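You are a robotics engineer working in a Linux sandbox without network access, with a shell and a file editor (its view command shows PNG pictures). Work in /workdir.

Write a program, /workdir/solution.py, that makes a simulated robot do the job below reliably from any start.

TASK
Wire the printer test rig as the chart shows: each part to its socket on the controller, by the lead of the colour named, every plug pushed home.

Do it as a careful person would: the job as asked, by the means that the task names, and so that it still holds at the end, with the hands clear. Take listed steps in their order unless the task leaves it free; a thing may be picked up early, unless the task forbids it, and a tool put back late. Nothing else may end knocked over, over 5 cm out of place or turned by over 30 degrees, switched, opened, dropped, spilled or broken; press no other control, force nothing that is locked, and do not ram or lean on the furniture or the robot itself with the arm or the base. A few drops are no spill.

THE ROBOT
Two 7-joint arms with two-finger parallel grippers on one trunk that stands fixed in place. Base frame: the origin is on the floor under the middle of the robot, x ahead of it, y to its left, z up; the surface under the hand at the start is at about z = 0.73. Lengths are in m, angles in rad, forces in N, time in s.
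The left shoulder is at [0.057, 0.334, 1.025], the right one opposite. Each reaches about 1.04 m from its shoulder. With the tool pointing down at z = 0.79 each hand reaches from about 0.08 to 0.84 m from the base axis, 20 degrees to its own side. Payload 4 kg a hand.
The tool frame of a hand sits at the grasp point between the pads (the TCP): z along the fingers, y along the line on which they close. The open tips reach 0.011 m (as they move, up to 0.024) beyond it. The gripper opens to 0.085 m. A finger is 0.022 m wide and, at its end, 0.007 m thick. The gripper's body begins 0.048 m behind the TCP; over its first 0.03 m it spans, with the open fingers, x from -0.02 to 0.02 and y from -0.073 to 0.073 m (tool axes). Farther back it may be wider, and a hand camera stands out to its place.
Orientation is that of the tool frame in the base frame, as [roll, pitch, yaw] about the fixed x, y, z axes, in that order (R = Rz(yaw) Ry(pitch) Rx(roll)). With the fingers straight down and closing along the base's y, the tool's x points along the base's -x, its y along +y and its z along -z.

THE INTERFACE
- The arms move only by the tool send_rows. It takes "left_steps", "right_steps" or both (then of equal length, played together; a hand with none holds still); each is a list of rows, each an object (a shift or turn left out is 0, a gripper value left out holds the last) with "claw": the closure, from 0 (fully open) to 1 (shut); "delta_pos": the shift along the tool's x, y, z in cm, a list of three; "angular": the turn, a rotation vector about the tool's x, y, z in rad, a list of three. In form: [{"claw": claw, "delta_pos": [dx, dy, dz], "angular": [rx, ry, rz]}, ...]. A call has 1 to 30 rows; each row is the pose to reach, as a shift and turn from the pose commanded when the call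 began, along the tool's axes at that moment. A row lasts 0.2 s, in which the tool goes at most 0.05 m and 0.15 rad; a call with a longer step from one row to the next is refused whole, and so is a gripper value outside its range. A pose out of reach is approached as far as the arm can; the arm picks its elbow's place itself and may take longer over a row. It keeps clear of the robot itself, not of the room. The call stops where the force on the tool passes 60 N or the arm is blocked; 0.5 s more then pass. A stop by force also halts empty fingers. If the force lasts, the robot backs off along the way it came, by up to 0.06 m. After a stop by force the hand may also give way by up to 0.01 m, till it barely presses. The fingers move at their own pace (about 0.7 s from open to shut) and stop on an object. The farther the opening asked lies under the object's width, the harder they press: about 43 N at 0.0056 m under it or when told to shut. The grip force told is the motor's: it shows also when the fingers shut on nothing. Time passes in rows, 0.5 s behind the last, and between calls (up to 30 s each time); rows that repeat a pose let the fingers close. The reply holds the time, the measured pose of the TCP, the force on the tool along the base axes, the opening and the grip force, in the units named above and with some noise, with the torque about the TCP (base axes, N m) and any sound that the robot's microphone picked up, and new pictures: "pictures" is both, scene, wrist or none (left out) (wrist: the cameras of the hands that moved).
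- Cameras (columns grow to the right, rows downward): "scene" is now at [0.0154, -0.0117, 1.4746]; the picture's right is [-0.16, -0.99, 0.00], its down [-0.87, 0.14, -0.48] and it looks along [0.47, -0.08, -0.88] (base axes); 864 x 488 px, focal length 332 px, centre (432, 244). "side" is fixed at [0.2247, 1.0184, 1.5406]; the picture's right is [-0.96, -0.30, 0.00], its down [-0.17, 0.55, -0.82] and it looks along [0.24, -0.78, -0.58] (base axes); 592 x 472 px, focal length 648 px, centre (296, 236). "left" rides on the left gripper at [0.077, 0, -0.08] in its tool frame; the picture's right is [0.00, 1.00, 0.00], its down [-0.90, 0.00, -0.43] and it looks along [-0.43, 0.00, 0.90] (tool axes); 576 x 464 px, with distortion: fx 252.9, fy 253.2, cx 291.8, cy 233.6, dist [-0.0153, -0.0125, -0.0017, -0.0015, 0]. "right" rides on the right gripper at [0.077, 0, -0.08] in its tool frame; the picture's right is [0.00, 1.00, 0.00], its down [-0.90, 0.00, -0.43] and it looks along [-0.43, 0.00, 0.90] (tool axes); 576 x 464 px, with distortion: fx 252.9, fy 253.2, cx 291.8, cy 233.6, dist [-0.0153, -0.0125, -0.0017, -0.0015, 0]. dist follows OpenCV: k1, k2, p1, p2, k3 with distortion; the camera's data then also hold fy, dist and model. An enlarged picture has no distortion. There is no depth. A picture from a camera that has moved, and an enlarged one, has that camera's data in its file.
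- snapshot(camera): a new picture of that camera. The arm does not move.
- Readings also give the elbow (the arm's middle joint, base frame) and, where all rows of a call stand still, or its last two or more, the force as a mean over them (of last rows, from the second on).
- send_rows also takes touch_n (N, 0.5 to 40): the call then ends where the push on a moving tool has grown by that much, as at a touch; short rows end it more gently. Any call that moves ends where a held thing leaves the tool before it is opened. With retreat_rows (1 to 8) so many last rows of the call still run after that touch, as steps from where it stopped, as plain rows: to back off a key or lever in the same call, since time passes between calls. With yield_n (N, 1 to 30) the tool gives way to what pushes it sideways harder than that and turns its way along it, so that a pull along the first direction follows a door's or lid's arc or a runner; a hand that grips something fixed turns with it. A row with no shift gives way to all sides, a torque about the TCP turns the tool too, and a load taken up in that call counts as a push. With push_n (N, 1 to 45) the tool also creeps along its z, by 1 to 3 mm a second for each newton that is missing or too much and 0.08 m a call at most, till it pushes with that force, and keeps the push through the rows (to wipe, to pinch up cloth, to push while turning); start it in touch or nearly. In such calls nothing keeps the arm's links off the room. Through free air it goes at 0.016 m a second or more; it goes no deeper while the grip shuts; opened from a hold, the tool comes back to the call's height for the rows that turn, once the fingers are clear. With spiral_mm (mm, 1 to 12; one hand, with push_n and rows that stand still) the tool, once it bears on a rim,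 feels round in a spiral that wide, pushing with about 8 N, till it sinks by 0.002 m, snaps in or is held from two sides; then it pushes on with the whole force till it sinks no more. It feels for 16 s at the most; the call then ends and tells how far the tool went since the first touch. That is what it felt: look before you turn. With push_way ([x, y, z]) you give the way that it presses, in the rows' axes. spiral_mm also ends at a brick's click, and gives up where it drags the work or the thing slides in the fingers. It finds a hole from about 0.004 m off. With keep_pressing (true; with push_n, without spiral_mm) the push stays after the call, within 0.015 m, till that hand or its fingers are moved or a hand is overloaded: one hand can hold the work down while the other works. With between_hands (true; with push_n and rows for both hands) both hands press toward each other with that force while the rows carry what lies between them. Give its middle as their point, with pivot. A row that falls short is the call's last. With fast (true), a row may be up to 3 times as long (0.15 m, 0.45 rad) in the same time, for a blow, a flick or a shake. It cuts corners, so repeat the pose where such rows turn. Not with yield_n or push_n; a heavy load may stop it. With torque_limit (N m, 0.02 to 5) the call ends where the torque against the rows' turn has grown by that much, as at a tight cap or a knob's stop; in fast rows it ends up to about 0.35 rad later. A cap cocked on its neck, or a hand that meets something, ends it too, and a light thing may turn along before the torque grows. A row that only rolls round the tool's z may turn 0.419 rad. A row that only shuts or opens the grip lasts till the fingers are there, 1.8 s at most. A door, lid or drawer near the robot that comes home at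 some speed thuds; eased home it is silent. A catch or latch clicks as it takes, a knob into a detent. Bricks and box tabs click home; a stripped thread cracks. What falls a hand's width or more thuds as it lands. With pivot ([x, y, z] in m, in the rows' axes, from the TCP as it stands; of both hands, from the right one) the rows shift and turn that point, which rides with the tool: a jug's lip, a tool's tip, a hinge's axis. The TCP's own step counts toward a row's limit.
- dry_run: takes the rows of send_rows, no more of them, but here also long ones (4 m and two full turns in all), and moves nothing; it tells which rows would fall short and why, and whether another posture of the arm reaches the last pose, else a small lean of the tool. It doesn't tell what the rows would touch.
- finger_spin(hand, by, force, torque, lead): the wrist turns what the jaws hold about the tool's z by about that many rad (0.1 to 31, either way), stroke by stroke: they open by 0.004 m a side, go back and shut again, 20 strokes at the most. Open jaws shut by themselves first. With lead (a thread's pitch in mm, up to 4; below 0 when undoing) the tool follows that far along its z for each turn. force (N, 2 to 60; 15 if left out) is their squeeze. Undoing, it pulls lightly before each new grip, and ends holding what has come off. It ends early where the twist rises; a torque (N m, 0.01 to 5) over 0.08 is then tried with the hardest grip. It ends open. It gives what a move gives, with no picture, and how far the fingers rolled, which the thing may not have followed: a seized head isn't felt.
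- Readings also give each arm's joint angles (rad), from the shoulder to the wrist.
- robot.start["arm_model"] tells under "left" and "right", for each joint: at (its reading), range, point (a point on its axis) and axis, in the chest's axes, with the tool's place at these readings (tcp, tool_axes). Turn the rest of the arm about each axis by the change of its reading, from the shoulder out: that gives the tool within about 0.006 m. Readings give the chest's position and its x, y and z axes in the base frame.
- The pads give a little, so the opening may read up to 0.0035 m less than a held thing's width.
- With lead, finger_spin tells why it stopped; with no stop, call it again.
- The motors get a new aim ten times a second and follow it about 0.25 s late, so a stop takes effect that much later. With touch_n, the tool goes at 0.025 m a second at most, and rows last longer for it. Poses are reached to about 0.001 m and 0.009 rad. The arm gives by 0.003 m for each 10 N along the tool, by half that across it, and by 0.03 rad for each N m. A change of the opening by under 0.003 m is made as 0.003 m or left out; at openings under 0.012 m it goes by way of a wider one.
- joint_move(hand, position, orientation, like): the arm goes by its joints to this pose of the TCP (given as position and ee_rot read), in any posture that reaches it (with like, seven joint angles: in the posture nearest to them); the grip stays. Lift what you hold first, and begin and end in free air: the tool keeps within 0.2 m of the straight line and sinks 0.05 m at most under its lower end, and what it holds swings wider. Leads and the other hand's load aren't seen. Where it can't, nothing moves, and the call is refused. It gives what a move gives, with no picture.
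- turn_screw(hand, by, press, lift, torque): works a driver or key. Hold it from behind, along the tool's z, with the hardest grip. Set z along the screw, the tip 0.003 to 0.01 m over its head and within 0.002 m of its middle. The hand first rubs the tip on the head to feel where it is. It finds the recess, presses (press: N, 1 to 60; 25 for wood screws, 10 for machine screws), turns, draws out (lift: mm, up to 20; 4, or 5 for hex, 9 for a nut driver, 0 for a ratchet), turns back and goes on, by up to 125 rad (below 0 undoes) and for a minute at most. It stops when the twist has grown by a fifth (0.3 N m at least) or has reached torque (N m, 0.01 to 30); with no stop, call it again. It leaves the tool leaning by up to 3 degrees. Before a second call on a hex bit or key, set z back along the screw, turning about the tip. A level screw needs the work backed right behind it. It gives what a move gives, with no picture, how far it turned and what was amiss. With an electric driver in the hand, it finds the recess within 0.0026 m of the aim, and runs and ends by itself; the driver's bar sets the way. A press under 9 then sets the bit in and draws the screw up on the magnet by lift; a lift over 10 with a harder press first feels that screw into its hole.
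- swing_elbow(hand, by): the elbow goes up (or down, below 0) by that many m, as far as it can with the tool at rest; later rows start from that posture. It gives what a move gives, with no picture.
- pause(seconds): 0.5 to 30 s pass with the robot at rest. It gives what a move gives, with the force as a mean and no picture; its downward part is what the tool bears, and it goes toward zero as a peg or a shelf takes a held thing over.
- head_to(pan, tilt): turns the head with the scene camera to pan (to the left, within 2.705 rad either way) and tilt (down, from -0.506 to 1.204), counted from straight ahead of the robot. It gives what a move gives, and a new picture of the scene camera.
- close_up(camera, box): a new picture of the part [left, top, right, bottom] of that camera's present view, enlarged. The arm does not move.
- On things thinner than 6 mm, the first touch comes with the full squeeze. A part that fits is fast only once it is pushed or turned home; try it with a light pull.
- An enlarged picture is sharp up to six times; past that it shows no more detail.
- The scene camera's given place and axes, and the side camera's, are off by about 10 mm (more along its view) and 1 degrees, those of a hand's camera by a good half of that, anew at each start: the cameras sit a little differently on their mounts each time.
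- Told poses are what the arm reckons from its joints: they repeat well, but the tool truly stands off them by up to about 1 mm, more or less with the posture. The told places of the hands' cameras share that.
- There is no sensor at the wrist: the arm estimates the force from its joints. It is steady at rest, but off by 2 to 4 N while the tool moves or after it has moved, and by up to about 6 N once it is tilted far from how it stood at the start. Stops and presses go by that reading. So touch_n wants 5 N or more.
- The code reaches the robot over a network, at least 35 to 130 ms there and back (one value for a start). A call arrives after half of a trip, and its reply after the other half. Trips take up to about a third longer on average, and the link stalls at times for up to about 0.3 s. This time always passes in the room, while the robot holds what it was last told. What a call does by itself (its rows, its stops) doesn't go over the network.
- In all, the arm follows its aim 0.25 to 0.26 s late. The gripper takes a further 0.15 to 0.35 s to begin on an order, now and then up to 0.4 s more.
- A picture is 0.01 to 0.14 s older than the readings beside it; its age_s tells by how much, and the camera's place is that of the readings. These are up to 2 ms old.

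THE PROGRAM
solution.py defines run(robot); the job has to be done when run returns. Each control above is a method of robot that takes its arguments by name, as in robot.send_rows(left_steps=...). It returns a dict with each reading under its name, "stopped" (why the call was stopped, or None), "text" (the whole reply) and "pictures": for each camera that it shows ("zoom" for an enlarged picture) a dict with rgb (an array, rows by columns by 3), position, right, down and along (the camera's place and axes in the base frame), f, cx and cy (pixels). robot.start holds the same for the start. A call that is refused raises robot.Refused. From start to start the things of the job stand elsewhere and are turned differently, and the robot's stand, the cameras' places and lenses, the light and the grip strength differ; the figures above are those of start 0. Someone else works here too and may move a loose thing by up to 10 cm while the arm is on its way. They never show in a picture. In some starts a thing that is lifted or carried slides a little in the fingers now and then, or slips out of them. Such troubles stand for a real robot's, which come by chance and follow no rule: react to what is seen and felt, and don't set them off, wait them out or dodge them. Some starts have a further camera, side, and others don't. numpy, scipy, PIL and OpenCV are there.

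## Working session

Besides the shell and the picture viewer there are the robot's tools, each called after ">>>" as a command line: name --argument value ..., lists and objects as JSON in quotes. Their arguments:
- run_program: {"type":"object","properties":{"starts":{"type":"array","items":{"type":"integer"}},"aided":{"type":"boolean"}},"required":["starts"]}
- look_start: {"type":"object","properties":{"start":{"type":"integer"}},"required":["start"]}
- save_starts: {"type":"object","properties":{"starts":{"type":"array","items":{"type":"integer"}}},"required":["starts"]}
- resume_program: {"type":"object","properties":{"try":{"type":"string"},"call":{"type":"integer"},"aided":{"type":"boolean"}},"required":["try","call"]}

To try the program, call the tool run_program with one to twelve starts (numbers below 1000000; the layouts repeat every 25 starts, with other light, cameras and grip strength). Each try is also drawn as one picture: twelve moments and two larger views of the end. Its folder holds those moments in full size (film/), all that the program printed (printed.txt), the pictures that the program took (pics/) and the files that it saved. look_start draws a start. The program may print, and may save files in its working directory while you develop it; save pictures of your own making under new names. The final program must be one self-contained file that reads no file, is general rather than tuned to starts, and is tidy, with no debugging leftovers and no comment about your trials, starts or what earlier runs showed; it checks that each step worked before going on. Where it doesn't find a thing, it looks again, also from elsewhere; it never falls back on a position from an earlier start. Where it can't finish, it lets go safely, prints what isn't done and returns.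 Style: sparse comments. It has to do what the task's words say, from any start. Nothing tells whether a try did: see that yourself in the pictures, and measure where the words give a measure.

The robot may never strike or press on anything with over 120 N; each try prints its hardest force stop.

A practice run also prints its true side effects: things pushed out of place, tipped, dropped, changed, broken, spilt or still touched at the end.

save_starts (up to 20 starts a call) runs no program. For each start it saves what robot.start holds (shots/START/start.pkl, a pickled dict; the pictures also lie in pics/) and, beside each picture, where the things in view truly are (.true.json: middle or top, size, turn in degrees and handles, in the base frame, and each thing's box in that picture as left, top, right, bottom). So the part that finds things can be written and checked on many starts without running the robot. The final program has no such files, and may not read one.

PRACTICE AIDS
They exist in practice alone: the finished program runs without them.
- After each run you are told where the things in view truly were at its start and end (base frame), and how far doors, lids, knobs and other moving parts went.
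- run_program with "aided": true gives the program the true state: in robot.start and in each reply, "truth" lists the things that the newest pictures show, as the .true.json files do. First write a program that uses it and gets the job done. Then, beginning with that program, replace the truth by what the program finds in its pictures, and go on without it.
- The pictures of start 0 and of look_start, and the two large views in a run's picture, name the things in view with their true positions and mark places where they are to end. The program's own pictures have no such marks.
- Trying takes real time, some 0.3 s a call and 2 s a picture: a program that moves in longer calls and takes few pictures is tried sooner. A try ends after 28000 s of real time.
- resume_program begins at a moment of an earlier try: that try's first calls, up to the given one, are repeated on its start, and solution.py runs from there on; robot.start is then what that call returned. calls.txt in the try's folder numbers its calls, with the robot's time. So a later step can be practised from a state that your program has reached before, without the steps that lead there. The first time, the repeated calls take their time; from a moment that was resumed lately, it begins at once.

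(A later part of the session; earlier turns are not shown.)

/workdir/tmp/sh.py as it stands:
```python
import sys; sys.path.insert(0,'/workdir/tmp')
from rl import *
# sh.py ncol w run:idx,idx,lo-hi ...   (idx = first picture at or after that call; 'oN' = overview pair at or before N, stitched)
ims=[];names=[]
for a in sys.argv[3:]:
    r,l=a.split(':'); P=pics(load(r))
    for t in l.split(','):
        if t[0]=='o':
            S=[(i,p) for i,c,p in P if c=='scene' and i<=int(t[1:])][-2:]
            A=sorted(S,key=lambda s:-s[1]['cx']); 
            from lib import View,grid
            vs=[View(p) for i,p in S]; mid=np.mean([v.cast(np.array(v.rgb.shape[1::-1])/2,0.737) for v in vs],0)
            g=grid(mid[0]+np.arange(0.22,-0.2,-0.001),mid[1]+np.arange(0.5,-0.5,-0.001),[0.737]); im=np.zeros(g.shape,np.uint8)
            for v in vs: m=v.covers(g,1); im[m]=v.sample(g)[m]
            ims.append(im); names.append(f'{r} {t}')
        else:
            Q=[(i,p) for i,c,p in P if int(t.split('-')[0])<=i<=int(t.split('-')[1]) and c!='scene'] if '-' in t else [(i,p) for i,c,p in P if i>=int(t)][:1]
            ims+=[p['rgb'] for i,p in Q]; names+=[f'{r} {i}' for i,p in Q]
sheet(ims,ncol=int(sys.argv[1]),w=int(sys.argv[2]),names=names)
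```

View /workdir/tmp/a.png

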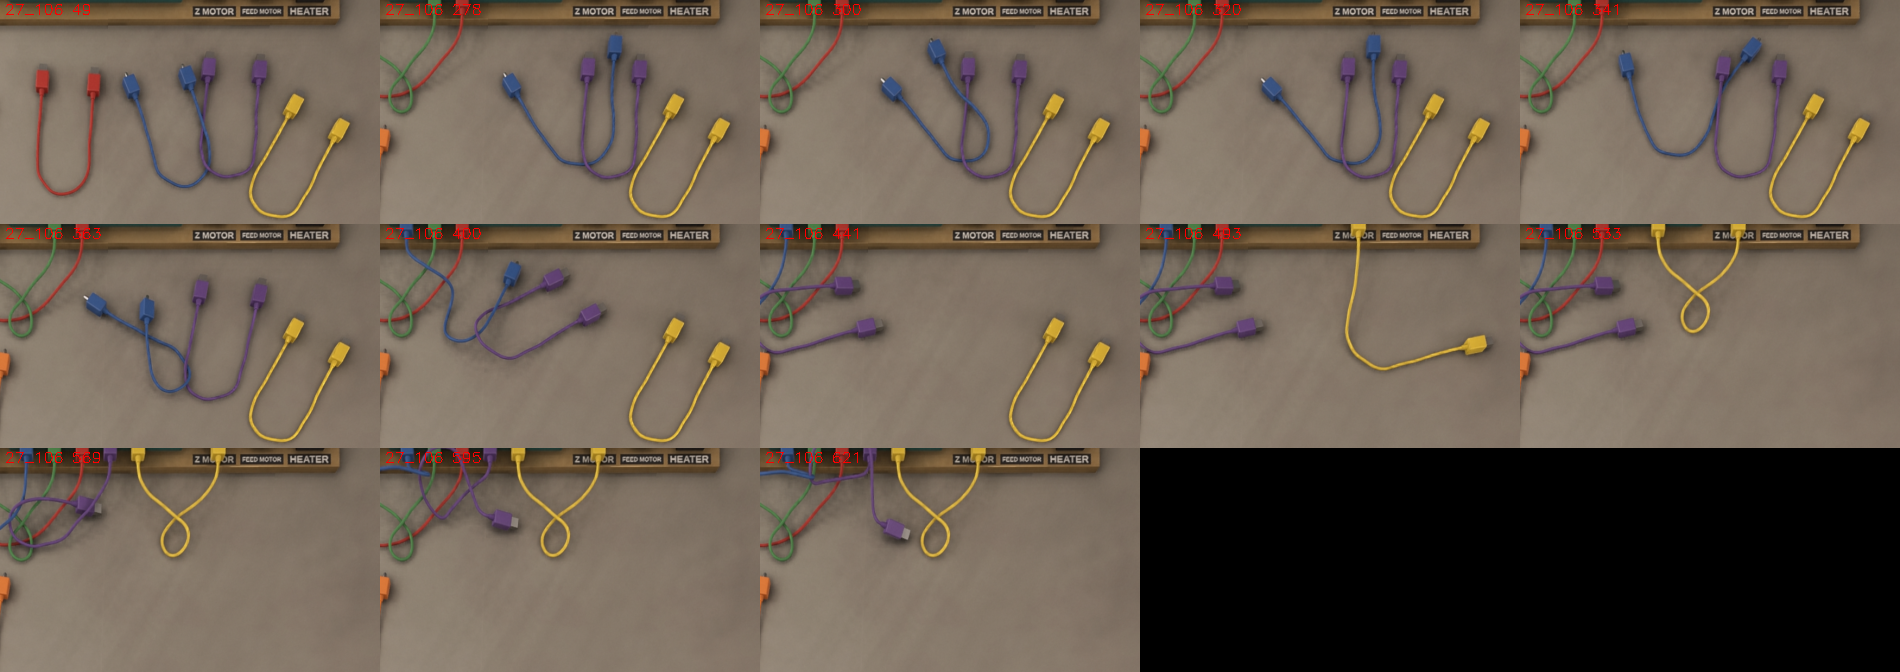

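```bash
cd /workdir/tmp; sed -n '/call 522/,/call 656/p' ../runs/027_start106/out.txt | grep -v '^ends\|^Setback' | cut -c1-200; python3 sh.py 4 400 27_106:572-612
```

```text
purple: from [-0.077  0.014] to feed motor cost 1.26 call 522 order po
  mono [-0.082   0.0155  0.0117] h -1.54 p 0.32 r 0.27 score 0.79
  pick purple [-0.0818  0.0163  0.0135] h -1.55 p 0.33 r 0.22 score 0.81 room [0.06 0.06] [0.005 0.017] right lean 0.0 twist 0.00
  grip open 0.018 F [ 1.36 -2.32  1.48] offset [-8.9  0.8 20.9] score 0.66 dh 0.006
   # 538 send_rows stopped in row 15 (right hand): the force on the tool changed by as much as was asked; the commanded pose now lies on the row's line, as far along as the tool got
  carried stopped in row 15 (right hand): the force on the tool changed by as much as was asked; the commanded pose now lies on the row's line, as far along as the tool got [-0.6  2.8 -2.7] 0.018
TROUBLE the purple lead was held up on the way call 543 
purple: from [-0.098 -0.039] to feed motor cost 1.06 call 547 order po
  mono [-0.102  -0.0381  0.0115] h -1.63 p 0.33 r 0.22 score 0.95
  pick purple [-0.1019 -0.0378  0.0123] h -1.62 p 0.29 r 0.25 score 0.92 room [0.06 0.06] [0.057 0.06 ] right lean 0.0 twist 0.00
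  grip open 0.018 F [-3.11 -3.3  -0.76] offset [-12.2   0.6  15.6] score 0.62 dh 0.008
   # 563 send_rows stopped in row 14 (right hand): the force on the tool changed by as much as was asked; the commanded pose now lies on the row's line, as far along as the tool got
  carried stopped in row 14 (right hand): the force on the tool changed by as much as was asked; the commanded pose now lies on the row's line, as far along as the tool got [-0.2  1.8 -4. ] 0.018
TROUBLE the purple lead was held up on the way call 568 
purple: from [-0.112 -0.058] to feed motor cost 1.06 call 572 order po
  mono [-0.1176 -0.0556  0.0127] h -1.69 p 0.33 r 0.50 score 0.94
  pick purple [-0.1171 -0.0547  0.0146] h -1.70 p 0.36 r 0.51 score 0.94 room [0.06 0.06] [0.055 0.06 ] right lean 0.0 twist 0.00
  grip open 0.0224 F [ 0.72 -4.29  0.14] offset [-11.4   2.   15.2] score 0.41 dh -0.035
TROUBLE the purple plug was not gripped call 588 
purple: from [-0.111 -0.058] to feed motor cost 1.13 call 594 order po
  mono [-0.1183 -0.0558  0.0129] h -1.68 p 0.34 r 0.51 score 0.95
  pick purple [-0.1177 -0.0543  0.0154] h -1.69 p 0.37 r 0.50 score 0.94 room [0.06 0.06] [0.06 0.06] right lean 0.1 twist 0.00
  grip open 0.0224 F [-2.82 -1.15 -1.24] offset [-12.9   1.6  14.8] score 0.34 dh -0.022
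TROUBLE the purple plug was not gripped call 610 
purple: from [-0.112 -0.059] to feed motor cost 1.16 call 614 order po
  mono [-0.1191 -0.0556  0.0127] h -1.68 p 0.33 r 0.48 score 0.95
  pick purple [-0.1187 -0.0548  0.0146] h -1.69 p 0.36 r 0.50 score 0.94 room [0.06 0.06] [0.057 0.06 ] right lean -0.1 twist 0.00
  grip open 0.0224 F [-1.16 -3.1  -0.34] offset [-8.1  1.8 15.9] score 0.39 dh -0.021
TROUBLE the purple plug was not gripped call 630 
purple: from [-0.113 -0.059] to feed motor cost 1.19 call 636 order po
  mono [-0.1202 -0.0565  0.0129] h -1.68 p 0.34 r 0.50 score 0.94
  pick purple [-0.1194 -0.0548  0.0154] h -1.69 p 0.36 r 0.49 score 0.94 room [0.06 0.06] [0.06 0.06] right lean 0.2 twist 0.00
  grip open 0.0224 F [ 0.38 -1.21  0.08] offset [-12.2   1.4  13.8] score 0.33 dh -0.023
TROUBLE the purple plug was not gripped call 652 
purple: from [-0.114 -0.059] to feed motor cost 1.26 call 656 order po
```

View /workdir/tmp/a.png

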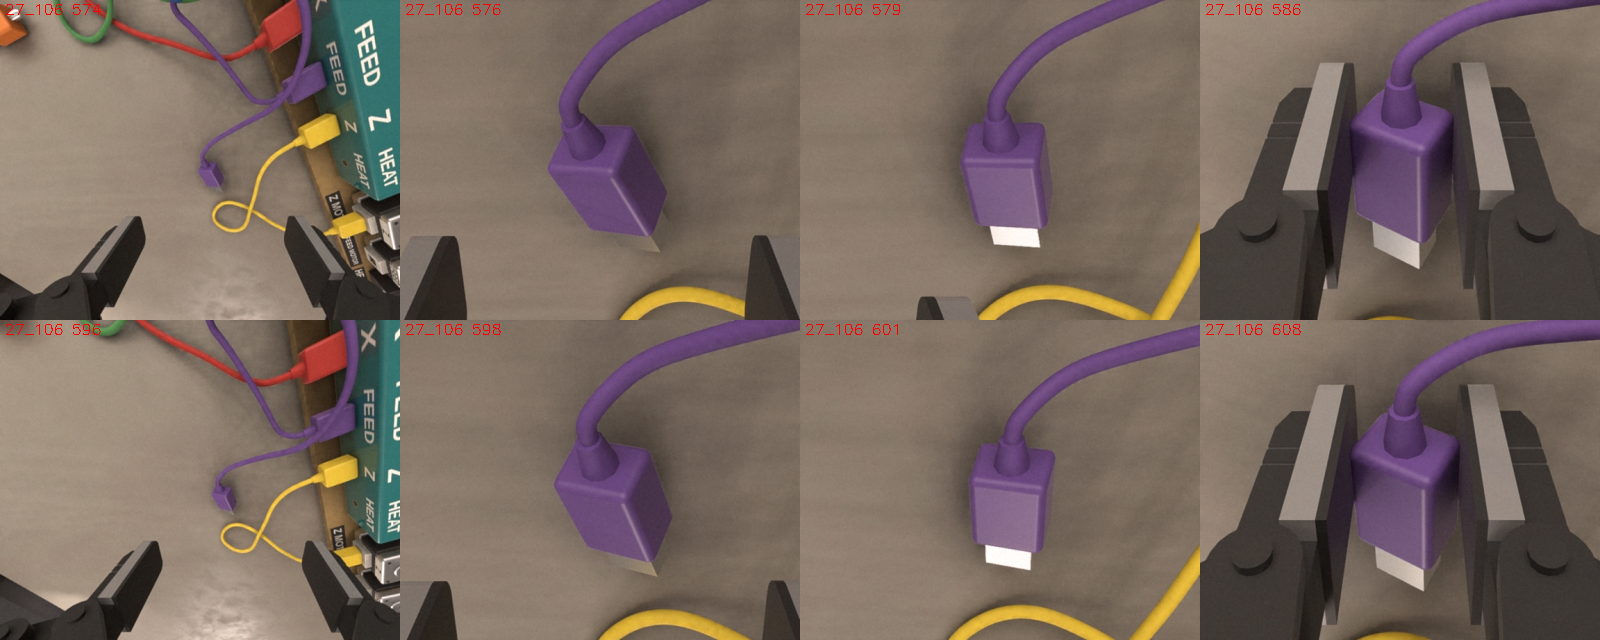

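```bash
cd /workdir; wc -l src/*.py; cat src/p7_plan.py
```

```text
   38 src/dev.py
  232 src/p1_base.py
   68 src/p2_fit.py
  163 src/p3_rig.py
  326 src/p4_plugs.py
  141 src/p5_bench.py
  392 src/p6_hand.py
  449 src/p7_plan.py
 1809 total


# ---------------------------------------------------------------- the job

SPOTS = grid(np.arange(-0.25, -0.069, 0.02), np.arange(-0.45, 0.451, 0.015), [HALF_BODY[2]]).reshape(-1, 3)
BEND = 0.056
MOST_STEPS, MOST_SETBACKS = 80, 24

Move = namedtuple('Move', 'cost plug grip goal socket')


def under_arc(colour, points):
    """How deep points lie inside the bow that this lead will make when it is plugged in; 0 outside."""
    left, right = (s.y for s in WIRING[colour])
    half, sag = (left - right) / 2, 0.48 * np.sqrt(CABLE ** 2 - (left - right) ** 2)
    across = np.abs(points[..., 1] - (left + right) / 2) / (half + 0.035)
    back = np.maximum(-points[..., 0] - 0.034, 0) / (sag + 0.035)
    return np.maximum(1 - (across ** 3 + back ** 3) ** (1 / 3), 0)


class Plan:
    """The cheapest moves, of one plug at a time, that bring a lead to where the cost `final(plan)` is low.

    The places are the lead's left and right plug as they lie, its two sockets, and the spots on the table.
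    A table of costs has a row for each place of one plug and a column for each of the other. Costs count in moves.
    """

    def __init__(self, job, colour, final):
        self.job, self.colour, self.ends = job, colour, job.ends(colour)
        self.sockets = dict(enumerate(WIRING[colour], 2))
        self.places = np.vstack([[p.position for p in self.ends], [seat(s) for s in WIRING[colour]], SPOTS])
        self.seated = np.isin(np.arange(len(self.places)), list(self.sockets))
        self.at = [next((n for n, s in self.sockets.items() if np.array_equal(seat(s), p.position)), end)
                   for end, p in enumerate(self.ends)]
        self.grips = [job.grips(p) if self.at[end] == end else [] for end, p in enumerate(self.ends)]

        facing = [direction(p.heading) for p in self.ends] + [direction(0)] * (len(self.places) - 2)
        roots = self.places - 0.021 * np.array(facing)
        x, y = roots[:, :1], roots[:, 1:2]
        self.length = np.hypot(x - x.T, np.abs(y - y.T) - BEND) + BEND
        sag = 0.48 * np.sqrt(np.maximum(CABLE ** 2 - self.length ** 2, 0))
        self.footprint = (((x + x.T) / 2 - sag - 0.025, np.maximum(x, x.T) + 0.025),
                          (np.minimum(y, y.T) - 0.01, np.maximum(y, y.T) + 0.01))

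        disturbance = self.disturbance()
        self.steps = [(disturbance + self.pairing(side * (y - y.T))).astype(np.float32) for side in (1, -1)]
        self.to_go = final(self).astype(np.float32)
        self.idle = self.to_go[tuple(self.at)]
        self.look_ahead()

    def disturbance(self):
        """The cost of putting a plug or its cable among other leads, and of dragging its partner into them."""
        job, table = self.job, self.job.map
        entry = np.r_[np.inf, np.inf, 0, 0, job.crowding(self.colour)][:, None]
        covered = table.count([c for c in job.loose if c != self.colour], *self.footprint) / 900
        snug = np.clip((0.07 - table.read(table.room(self.colour), self.places)) / 0.03, 0, 1) * ~self.seated
        return entry + ~self.seated[:, None] * covered + 12 * snug * np.maximum(self.length - 0.19, 0)

    def pairing(self, aside):
        """The cost, for the cable's length and spring, of bringing a plug so far out to its own side of its partner."""
        length, springy = self.length, np.abs(aside) < 0.08
        beside_loose = np.where((length < SPAN) & (aside > 0.054), 0, np.inf)
        beside_seated = np.where((length < SPAN) & ~springy, 4 + 5 * np.maximum(length - 0.17, 0), np.inf)
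        beside_seated += (aside < 0) * (1 if WIRING[self.colour][0].round else 4)
        first_in = np.where((length < SPAN + 0.04) & (aside > 0.02), 0.3 * springy, np.inf)
        first_in += 5 * np.maximum(length - SPAN, 0)
        last_in = np.where(aside == 0, np.inf, 0.2 * (aside < 0))
        into_socket = np.where(self.seated, last_in, first_in)
        return np.where(self.seated[:, None], into_socket, np.where(self.seated, beside_seated, beside_loose))

    def covers(self, plug):
        (x0, x1), (y0, y1), (x, y, _) = *self.footprint, plug.position
        return (x0 < x) & (x < x1) & (y0 - 0.012 < y) & (y < y1 + 0.012)

    def strain(self, grip, margin=0.0):
        """The cost of each place for a plug that is brought there in this grip."""
        job, facing = self.job, grip._replace(heading=grip.heading + self.job.turn_to_rig(grip))
        cost = job.strain(facing, np.where(self.seated[:, None], self.places * [0.2, 1, 0.2], self.places), margin)
        cost += np.where(self.seated, 0, job.overhang(facing, self.places))
        if grip.reversed or grip.lean < min(SOCKET_LEANS) - 0.03:
            cost[self.seated] = np.inf
        return cost

    def look_ahead(self):
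        puts, takes = [], []
        for arm, pose in self.job.attitudes(np.array([-0.1, 0, 0]), [0.0], LEANS):
            grip = Grip(arm, pose.heading, pose.lean, False)
            puts.append(self.strain(grip).astype(np.float32))
            takes.append(np.where(self.seated, np.inf, self.strain(grip, 0.018)).astype(np.float32))
            alike = lambda other: (other.arm, other.lean, other.reversed) == (arm, pose.lean, False)
            takes[-1][:2] = [min([1.5] + [cost for cost, g in grips if alike(g)]) for grips in self.grips]
        for _ in range(8):
            for step, to_go in zip(self.steps, (self.to_go, self.to_go.T)):
                after = step + to_go
                for put, take in zip(puts, takes):
                    np.minimum(to_go, 1 + take[:, None] + np.min(put[:, None] + after, 0), out=to_go)

    def options(self, end, grip, cost=0.0, count=1):
        """The best moves of one plug in a given grip, to places that lie well apart."""
        to_go = self.to_go.T if end else self.to_go
        total = 1 + cost + self.strain(grip) + (self.steps[end] + to_go)[:, self.at[1 - end]]
        while count and np.isfinite(total.min()):
            n, count = int(total.argmin()), count - 1
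            yield Move(total[n], self.ends[end], grip, self.places[n], self.sockets.get(n))
            total[np.linalg.norm(self.places - self.places[n], axis=1) < 0.03] = np.inf

    def moves(self):
        moves = [move for end, grips in enumerate(self.grips)
                 for cost, grip in grips for move in self.options(end, grip, cost, 2)]
        hindrance = [0.8 * self.job.is_hemmed(p) + 0.8 * self.job.tries(p) for p in self.ends]
        rank = lambda m: m.cost + hindrance[m.plug is self.ends[1]] + 0.3 * self.job.tries(m.plug, m.grip)
        return sorted((m for m in moves if m.cost < self.idle), key=rank)


class Job(Handler):
    def __init__(self, robot):
        super().__init__(robot)
        self.map, self.loose, self.order, self.current = None, {}, (), None
        self.attempt, self.failed = None, []
        self.hemmed, self.missing, self.laid, self.tugged = [], [], [], []

    def free_sockets(self, colour):
        return [s for s in WIRING[colour] if s not in self.seated]

    def ends(self, colour):
        """The lead's plugs, from its left to its right."""
        plugs = self.loose[colour] + [Plug(colour, seat(s)) for s in WIRING[colour] if s in self.seated]
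        facing = sum(direction(p.heading) for p in plugs) if len(self.loose[colour]) == 2 else 0
        return sorted(plugs, key=lambda p: -p.position @ np.cross(UP, facing + direction(0)))

    def loose_plugs(self, colour):
        """The lead's plugs on the map, as far as the hand cameras have not told otherwise."""
        plugs = [p for p in self.map.plugs[colour] if not any(same(p, m) for m in self.missing)]
        return [p._replace(heading=self.sighted.heading) if self.sighted and same(p, self.sighted) else p
                for p in plugs[:len(self.free_sockets(colour))]]

    def pinned_by(self, plug):
        """The plugged-in leads under whose cable this plug is caught."""
        return [c for c in WIRING if c != plug.colour and not self.free_sockets(c)
                and self.map.inside(c, plug.position) > -0.012 and self.map.lies_on(c, plug.colour)]

    def is_hemmed(self, plug):
        crowded = self.map.room_beside(plug)[0].min() < 0.021
        return crowded or any(same(plug, p) for p in self.hemmed) or bool(self.pinned_by(plug))

    def tries(self, plug, grip=None):
        """How many moves of this plug have failed, in this grip or in any."""
        alike = lambda other: grip is None or (other.arm is grip.arm and other.lean == grip.lean)
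        return sum(same(plug, move.plug) and alike(move.grip) for move in self.failed)

    def times_laid(self, colour):
        return sum(c == colour for c, _ in self.laid)

    def pulls_back(self, colour, line, pinned=()):
        """Ways to draw the start of this line of cable points away from the rig, as (point, heading, drag)."""
        room = self.map.room(colour)
        for n in range(3, min(len(line) - 2, 17)):
            point, along = line[n], (line[n + 2] - line[n - 2]) / np.linalg.norm(line[n + 2] - line[n - 2])
            if along[0] > 0.3:
                break
            outside = all(self.map.inside(c, point) < -0.015 for c in pinned)
            if outside and point[0] < -0.06 and self.map.read(room, point) > 0.022:
                way = along - [0.7, 0, 0]
                drag = way / np.linalg.norm(way) * (min(0.008 * n + 0.04, 0.11) if pinned else 0.05)
                yield from ((point, np.arctan2(along[1], along[0]), drag * share) for share in (1, 0.6))

    def pulls_ahead(self, plug):
        """The way to draw a plug forward by its tip, if there is room for that."""
        track = plug.position + np.array([[0.025], [0.045], [0.065]]) * direction(plug.heading)
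        if track[:, 0].max() < -0.06 and self.map.read(self.map.room(plug.colour), track).min() > 0.021:
            yield track[0], plug.heading, track[2] - track[0]

    def tug_once(self, pulls):
        for point, heading, drag in pulls:
            if all(np.linalg.norm(point - earlier) > 0.012 for earlier in self.tugged):
                self.tugged.append(point)
                if self.tug(point, heading, drag):
                    return True
                self.tugged.pop()
        return False

    def loosen(self, plug):
        """Drags a plug clear of what hems it in, or else the plug beside it. False if there is no place to pinch."""
        beside = [p for plugs in self.loose.values() for p in plugs if 0 < apart(p, plug) < 0.05]
        return any(self.tug_once(self.pulls_back(p.colour, self.map.trace(p), self.pinned_by(p)))
                   or self.tug_once(self.pulls_ahead(p)) for p in [plug] + beside)

    def crowding(self, colour):
        """A cost for each spot, for what lies on or near it and for having been tried for this lead before."""
        table = self.map
        cables = table.foreign(colour) | ~table.seen
        bows = table.beneath(c for c in WIRING if c != colour and len(self.free_sockets(c)) < 2)
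        plugs = table.bodies(p for c, plugs in self.loose.items() if c != colour for p in plugs)
        cost = sum(0.3 * (np.linalg.norm(SPOTS - spot, axis=1) < 0.025) for c, spot in self.laid if c == colour)
        zones = ((cables, 24, 28, 24, 2), (cables, 60, 36, 34, 0.15), (bows, 28, 28, 24, 8),
                 (bows, 50, 38, 36, 0.5), (plugs, 40, 36, 32, 4), (plugs, 90, 45, 46, 0.2))
        for cells, back, ahead, side, price in zones:
            hit = cv2.dilate(cells.astype(np.float32), np.ones((back + ahead + 1, 2 * side + 1)), anchor=(side, back))
            cost = cost + price * table.read(hit, SPOTS)
        return cost

    def follow(self, plan):
        """Makes the plan's first move, or frees the plug for it. Returns False if there is none."""
        partner = lambda plug: plan.ends[plug is plan.ends[0]]
        way = lambda m: self.way_to(m.goal, m.grip, grasp_offset(m.grip.lean), m.plug, partner(m.plug))
        move = next((m for m in plan.moves()[:25] if self.can_take(m.grip, m.plug, way(m))), None)
        if move is None:
            return False
        self.attempt, plug = move, move.plug
        print(f'{plug.colour}: from {plug.position[:2].round(3)} to {move.socket.name if move.socket else move.goal[:2].round(3)} cost {move.cost:.2f} call {self.robot.n} order {"".join(c[0] for c in self.order)}')  # DBG
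        hemmed, tries = self.is_hemmed(plug), self.tries(plug)
        if (tries % 2 == 0 if hemmed else tries % 3 == 2) and self.loosen(plug):
            self.failed.append(move)
        else:
            hold = self.pick(move.grip, plug, partner(plug), insist=hemmed)
            self.deliver(hold, plan.options(plug is plan.ends[1], hold.grip, count=8))
            self.failed = [m for m in self.failed if not same(m.plug, plug)]
            self.hemmed = [p for p in self.hemmed if not same(p, plug)]
        self.missing = []
        return True

    def deliver(self, hold, moves):
        """Makes the first of these moves that suits the way in which the plug has come to be held."""
        colour = hold.plug.colour
        for move in moves:
            if on_side(hold.plug) and not WIRING[colour][0].round:
                ways = (1, -1) if len(self.laid) % 2 else (-1, 1)
                if move.socket or not any(self.roll_flat(hold, move.goal, way) for way in ways):
                    continue
            elif not self.can_bring(hold, move.goal):
                continue
            elif move.socket:
                return self.insert(hold, move.socket)
            else:
                self.lay(hold, move.goal)
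            return self.laid.append((colour, move.goal))
        self.let_go(hold.grip.arm)
        raise Trouble(f'no place was in reach for the {colour} plug')

    def hook(self, *pair):
        """If two loops are hooked into each other, the plug that is uppermost at their first crossing.

        Returns it as it lies and as it would lie in the other loop, ahead of or behind that one's plugs; else None.
        """
        both_ways = pair, pair[::-1]
        if not all(len(self.loose[a]) == 2 and self.map.lies_on(a, b) for a, b in both_ways):
            return None
        over = {a: self.map.crossings(a, b) for a, b in both_ways}
        nearest = lambda plug, colour: np.linalg.norm(over[colour] - plug.position, axis=1).min()
        free = [(p, b) for a, b in both_ways for p in self.loose[a] if nearest(p, a) < nearest(p, b)]
        plug, other = min(free, key=lambda f: nearest(f[0], f[0].colour), default=(None, None))
        if plug is None or self.map.inside(other, plug.position) > 0.005:
            return None
        x, y, _ = sum(direction(p.heading) for p in self.loose[other])
        heading, ahead, anchor = np.arctan2(y, x), np.arange(-0.08, 0.08, 0.002), over[other].mean(0)
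        spots = np.mean([p.position for p in self.loose[other]], 0) + ahead[:, None] * direction(heading)
        pull = np.linalg.norm(spots - anchor, axis=1) - np.linalg.norm(plug.position - anchor)
        cost = np.maximum(pull, -4 * pull) + 4 * np.maximum(0.035 - np.abs(ahead), 0) + (spots[:, 0] > -0.055)
        return plug, plug._replace(position=spots[cost.argmin()], heading=heading)

    def unhook(self):
        """Lifts a hooked plug into the other loop, which then merely lies on top. Returns False if there is none."""
        for plug, laid in filter(None, (self.hook(*pair) for pair in itertools.combinations(self.loose, 2))):
            if self.tries(plug) > 5 or self.times_laid(plug.colour) > 5:
                continue
            for cost, grip in sorted(self.grips(plug), key=lambda pair: pair[0] + 0.3 * self.tries(plug, pair[1])):
                if self.can_take(grip, plug, self.hop(grip, grasp_offset(grip.lean), plug, laid)):
                    break
            else:
                continue
            self.attempt = Move(cost, plug, grip, laid.position, None)
            print(f'{plug.colour}: from {plug.position[:2].round(3)} hop to {laid.position[:2].round(3)} h {laid.heading:.2f} call {self.robot.n}')  # DBG
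            if self.tries(plug) % 2 and self.loosen(plug):
                self.failed.append(self.attempt)
                return True
            hold = self.pick(grip, plug, max(self.loose[plug.colour], key=lambda p: apart(p, plug)), insist=True)
            *way, down = self.hop(hold.grip, hold.offset, hold.plug, laid)
            grip.arm.go(*way, touch_n=10)
            self.check_hold(hold)
            self.set_down(grip.arm, down)
            self.laid.append((plug.colour, laid.position))
            return True
        return False

    def choose_order(self):
        """The order of the leads in which the fewest plugs are covered, or passed over, by an earlier lead.

        A lead that is begun comes first, unless it keeps failing.
        """
        covered, clash = {}, {}
        for first, then in itertools.permutations(self.loose, 2):
            covered[first, then] = np.array([under_arc(first, p.position) > 0.05 for p in self.loose[then]], bool)
            ys = [p.position[1] for p in self.loose[first]] + [s.y for s in WIRING[first]]
            passed = sum(min(ys) < p.position[1] < max(ys) for p in self.loose[then])
            tangled = self.map.traps(then, first) or (covered[first, then].any() and self.map.traps(first, then))
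            clash[first, then] = passed * (0.5 if np.ptp(ys) > 2 * SPAN else 0.1) + 2 * tangled

        def cost(order):
            parked = sum(np.any([covered[c, then] for c in order[:n]], 0).sum() for n, then in enumerate(order))
            begun = sum(n * (c == self.current or len(self.free_sockets(c)) == 1) for n, c in enumerate(order))
            balky = sum(n * (sum(m.plug.colour == c for m in self.failed) > 14) for n, c in enumerate(order))
            return parked + sum(clash[pair] for pair in itertools.combinations(order, 2)) + 100 * begun - 200 * balky

        return min(itertools.permutations(self.loose), key=cost)

    def shunt(self, colour):
        """Moves a lead off those that it lies on, and away from where those due before it will lie."""
        if len(self.loose[colour]) < 2 or self.times_laid(colour) > 5:
            return False
        beneath = [self.map.cells[self.map.leads[c]][:, 1]
                   for c in self.loose if c != colour and self.map.traps(colour, c)]
        earlier = self.order[:self.order.index(colour)]

        def final(plan):
            places, cost = plan.places, np.where(plan.seated, np.inf, 0)
            for n, other in enumerate(earlier):
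                depth = under_arc(other, places)
                looped = self.map.inside(other, places) > -0.005
                cost += (1.2 if n else 6) * (depth > 0.05) + 0.3 * (depth > 0) + 2 * looped
            left, right = (cost + np.linalg.norm(places - p.position, axis=1) for p in plan.ends)
            total = left[:, None] + right + sum(2 * plan.covers(p) for other in earlier for p in self.loose[other])
            for ys in beneath:
                short = [4.0 * (side * places[:, 1] < np.max(side * ys) + 0.015) for side in (1, -1)]
                total += np.minimum(*(s[:, None] + s for s in short))
            return total

        return self.follow(Plan(self, colour, final))

    def make_room(self, colour):
        """Moves one plug of a lead that lies on this one, or where this one will lie."""
        covered = [c for c in self.order[1:] if any(under_arc(colour, p.position) > 0.05 for p in self.loose[c])
                   and not self.map.traps(colour, c)]
        upper = [c for c in self.order[1:] if any(c != low and self.map.traps(c, low) for low in [colour] + covered)]
        return any(self.shunt(c) for c in upper + covered)

    def advance(self, colour):
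        self.current = colour
        return self.follow(Plan(self, colour, lambda plan: np.where(np.outer(plan.seated, plan.seated), 0, np.inf)))

    def hover_at(self, socket):
        """Brings a hand over a socket. Returns its arm, and the table's colour as its camera shows it."""
        arm = self.hover(seat(socket) + [-0.01, 0, 0.02], SOCKET_LEANS, 0.055)
        return arm, self.map_around(arm, np.array([-0.06, socket.y, 0]), 0.06)[1].usual

    def search(self, colour):
        """Looks for a missing plug with the hand cameras, and failing that draws it out by its cable.

        Returns whether both plugs are known with nothing moved.
        """
        for socket in self.free_sockets(colour):
            arm, table = self.hover_at(socket)
            if gap_at(self.view_plug(arm, seat(socket)), self.rig, table, socket, colour) is not None:
                self.seated.add(socket)
                self.secure(arm, socket, colour, table)
                return False
        lines = [self.map.trace(plug) for plug in self.ends(colour)]
        places = [line[-1] for line in lines] + [np.array([-0.08, y, HALF_BODY[2]]) for y in (0.3, 0.1, -0.1, -0.3)]
        for n, place in enumerate(places):
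            arm = self.hover([min(place[0], -0.06), place[1], 0.03], LEANS, 0.12)
            for plug in self.map_around(arm, place, 0.13)[1].plugs[colour]:
                if not any(same(plug, p) for p in self.loose[colour]):
                    self.loose[colour] = [*self.loose[colour], plug][:len(self.free_sockets(colour))]
            self.park(arm)
            if len(self.ends(colour)) == 2:
                return True
            if n < len(lines) and self.tug_once(self.pulls_back(colour, lines[n][::-1])):
                return False
        self.missing = []
        raise Trouble(f'a {colour} plug was not found')

    def inspect(self, colours):
        """Looks at each plug that these leads have in a socket, and pushes it home if it is not."""
        plugged = [(s, c) for c in colours for s in WIRING[c] if s in self.seated]
        for socket, colour in sorted(plugged, key=lambda pair: pair[0].y):
            arm, table = self.hover_at(socket)
            self.secure(arm, socket, colour, table)

    def step(self):
        self.map = self.overview()
        for colour in WIRING:
            if sum(p.score > 0.6 for p in self.map.plugs[colour]) > len(self.free_sockets(colour)):
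                self.inspect([colour])
        self.loose = {c: self.loose_plugs(c) for c in WIRING if self.free_sockets(c)}
        print('ends', {c: [(*p.position[:2].round(3).tolist(), round(float(p.heading), 1)) for p in e] for c, e in self.loose.items()})  # DBG
        if self.unhook():
            return
        self.order = self.choose_order()
        colour = self.order[0]
        if len(self.ends(colour)) < 2 and not self.search(colour):
            return
        if not (self.make_room(colour) or self.advance(colour)):
            raise Trouble(f'no move was found for the {colour} lead')

    def note(self, trouble):
        if self.attempt is None:
            return
        plug = self.attempt.plug
        if isinstance(trouble, Hemmed) and not self.is_hemmed(plug):
            self.hemmed.append(plug)
        else:
            self.failed.append(self.attempt)
        if isinstance(trouble, Missing):
            self.missing.append(plug)

    def clear_hands(self):
        """Sets down what is held and parks the arms."""
        try:
            if self.held:
                self.put_back(self.held)
            for arm in self.arms:
                self.park(arm)
        except (Trouble, self.robot.Refused) as trouble:
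            print(f'The hands could not be cleared: {trouble}')

    def wire(self):
        setbacks = 0
        for _ in range(MOST_STEPS):
            self.attempt = None
            try:
                if self.scene_mount is None:
                    self.survey(self.find_rig())
                elif len(self.seated) < len(SOCKETS):
                    self.step()
                else:
                    self.inspect(WIRING)
                    break
            except Exception as trouble:
                print(f'Setback: {trouble}')
                print('TROUBLE', trouble, 'call', self.robot.n, '' if isinstance(trouble, Trouble) else _tb.format_exc())  # DBG
                self.note(trouble)
                self.clear_hands()
                setbacks += 1
                if setbacks == MOST_SETBACKS:
                    break
        self.clear_hands()
        self.overview()  # DBG
        self.report()
        print('seated', len(self.seated), 'proud', len(self.proud), 'setbacks', setbacks, 'steps', _)  # DBG

    def report(self):
        undone = [(c, s) for c, pair in WIRING.items() for s in pair if s not in self.seated - self.proud]
        for colour, socket in undone:
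            print(f'Not done: the {colour} lead is not {"home " * (socket in self.seated)}in the {socket.name} socket.')
        if not undone:
            print('All six leads are wired and every plug is home.')


def run(robot):
    Job(robot).wire()
```

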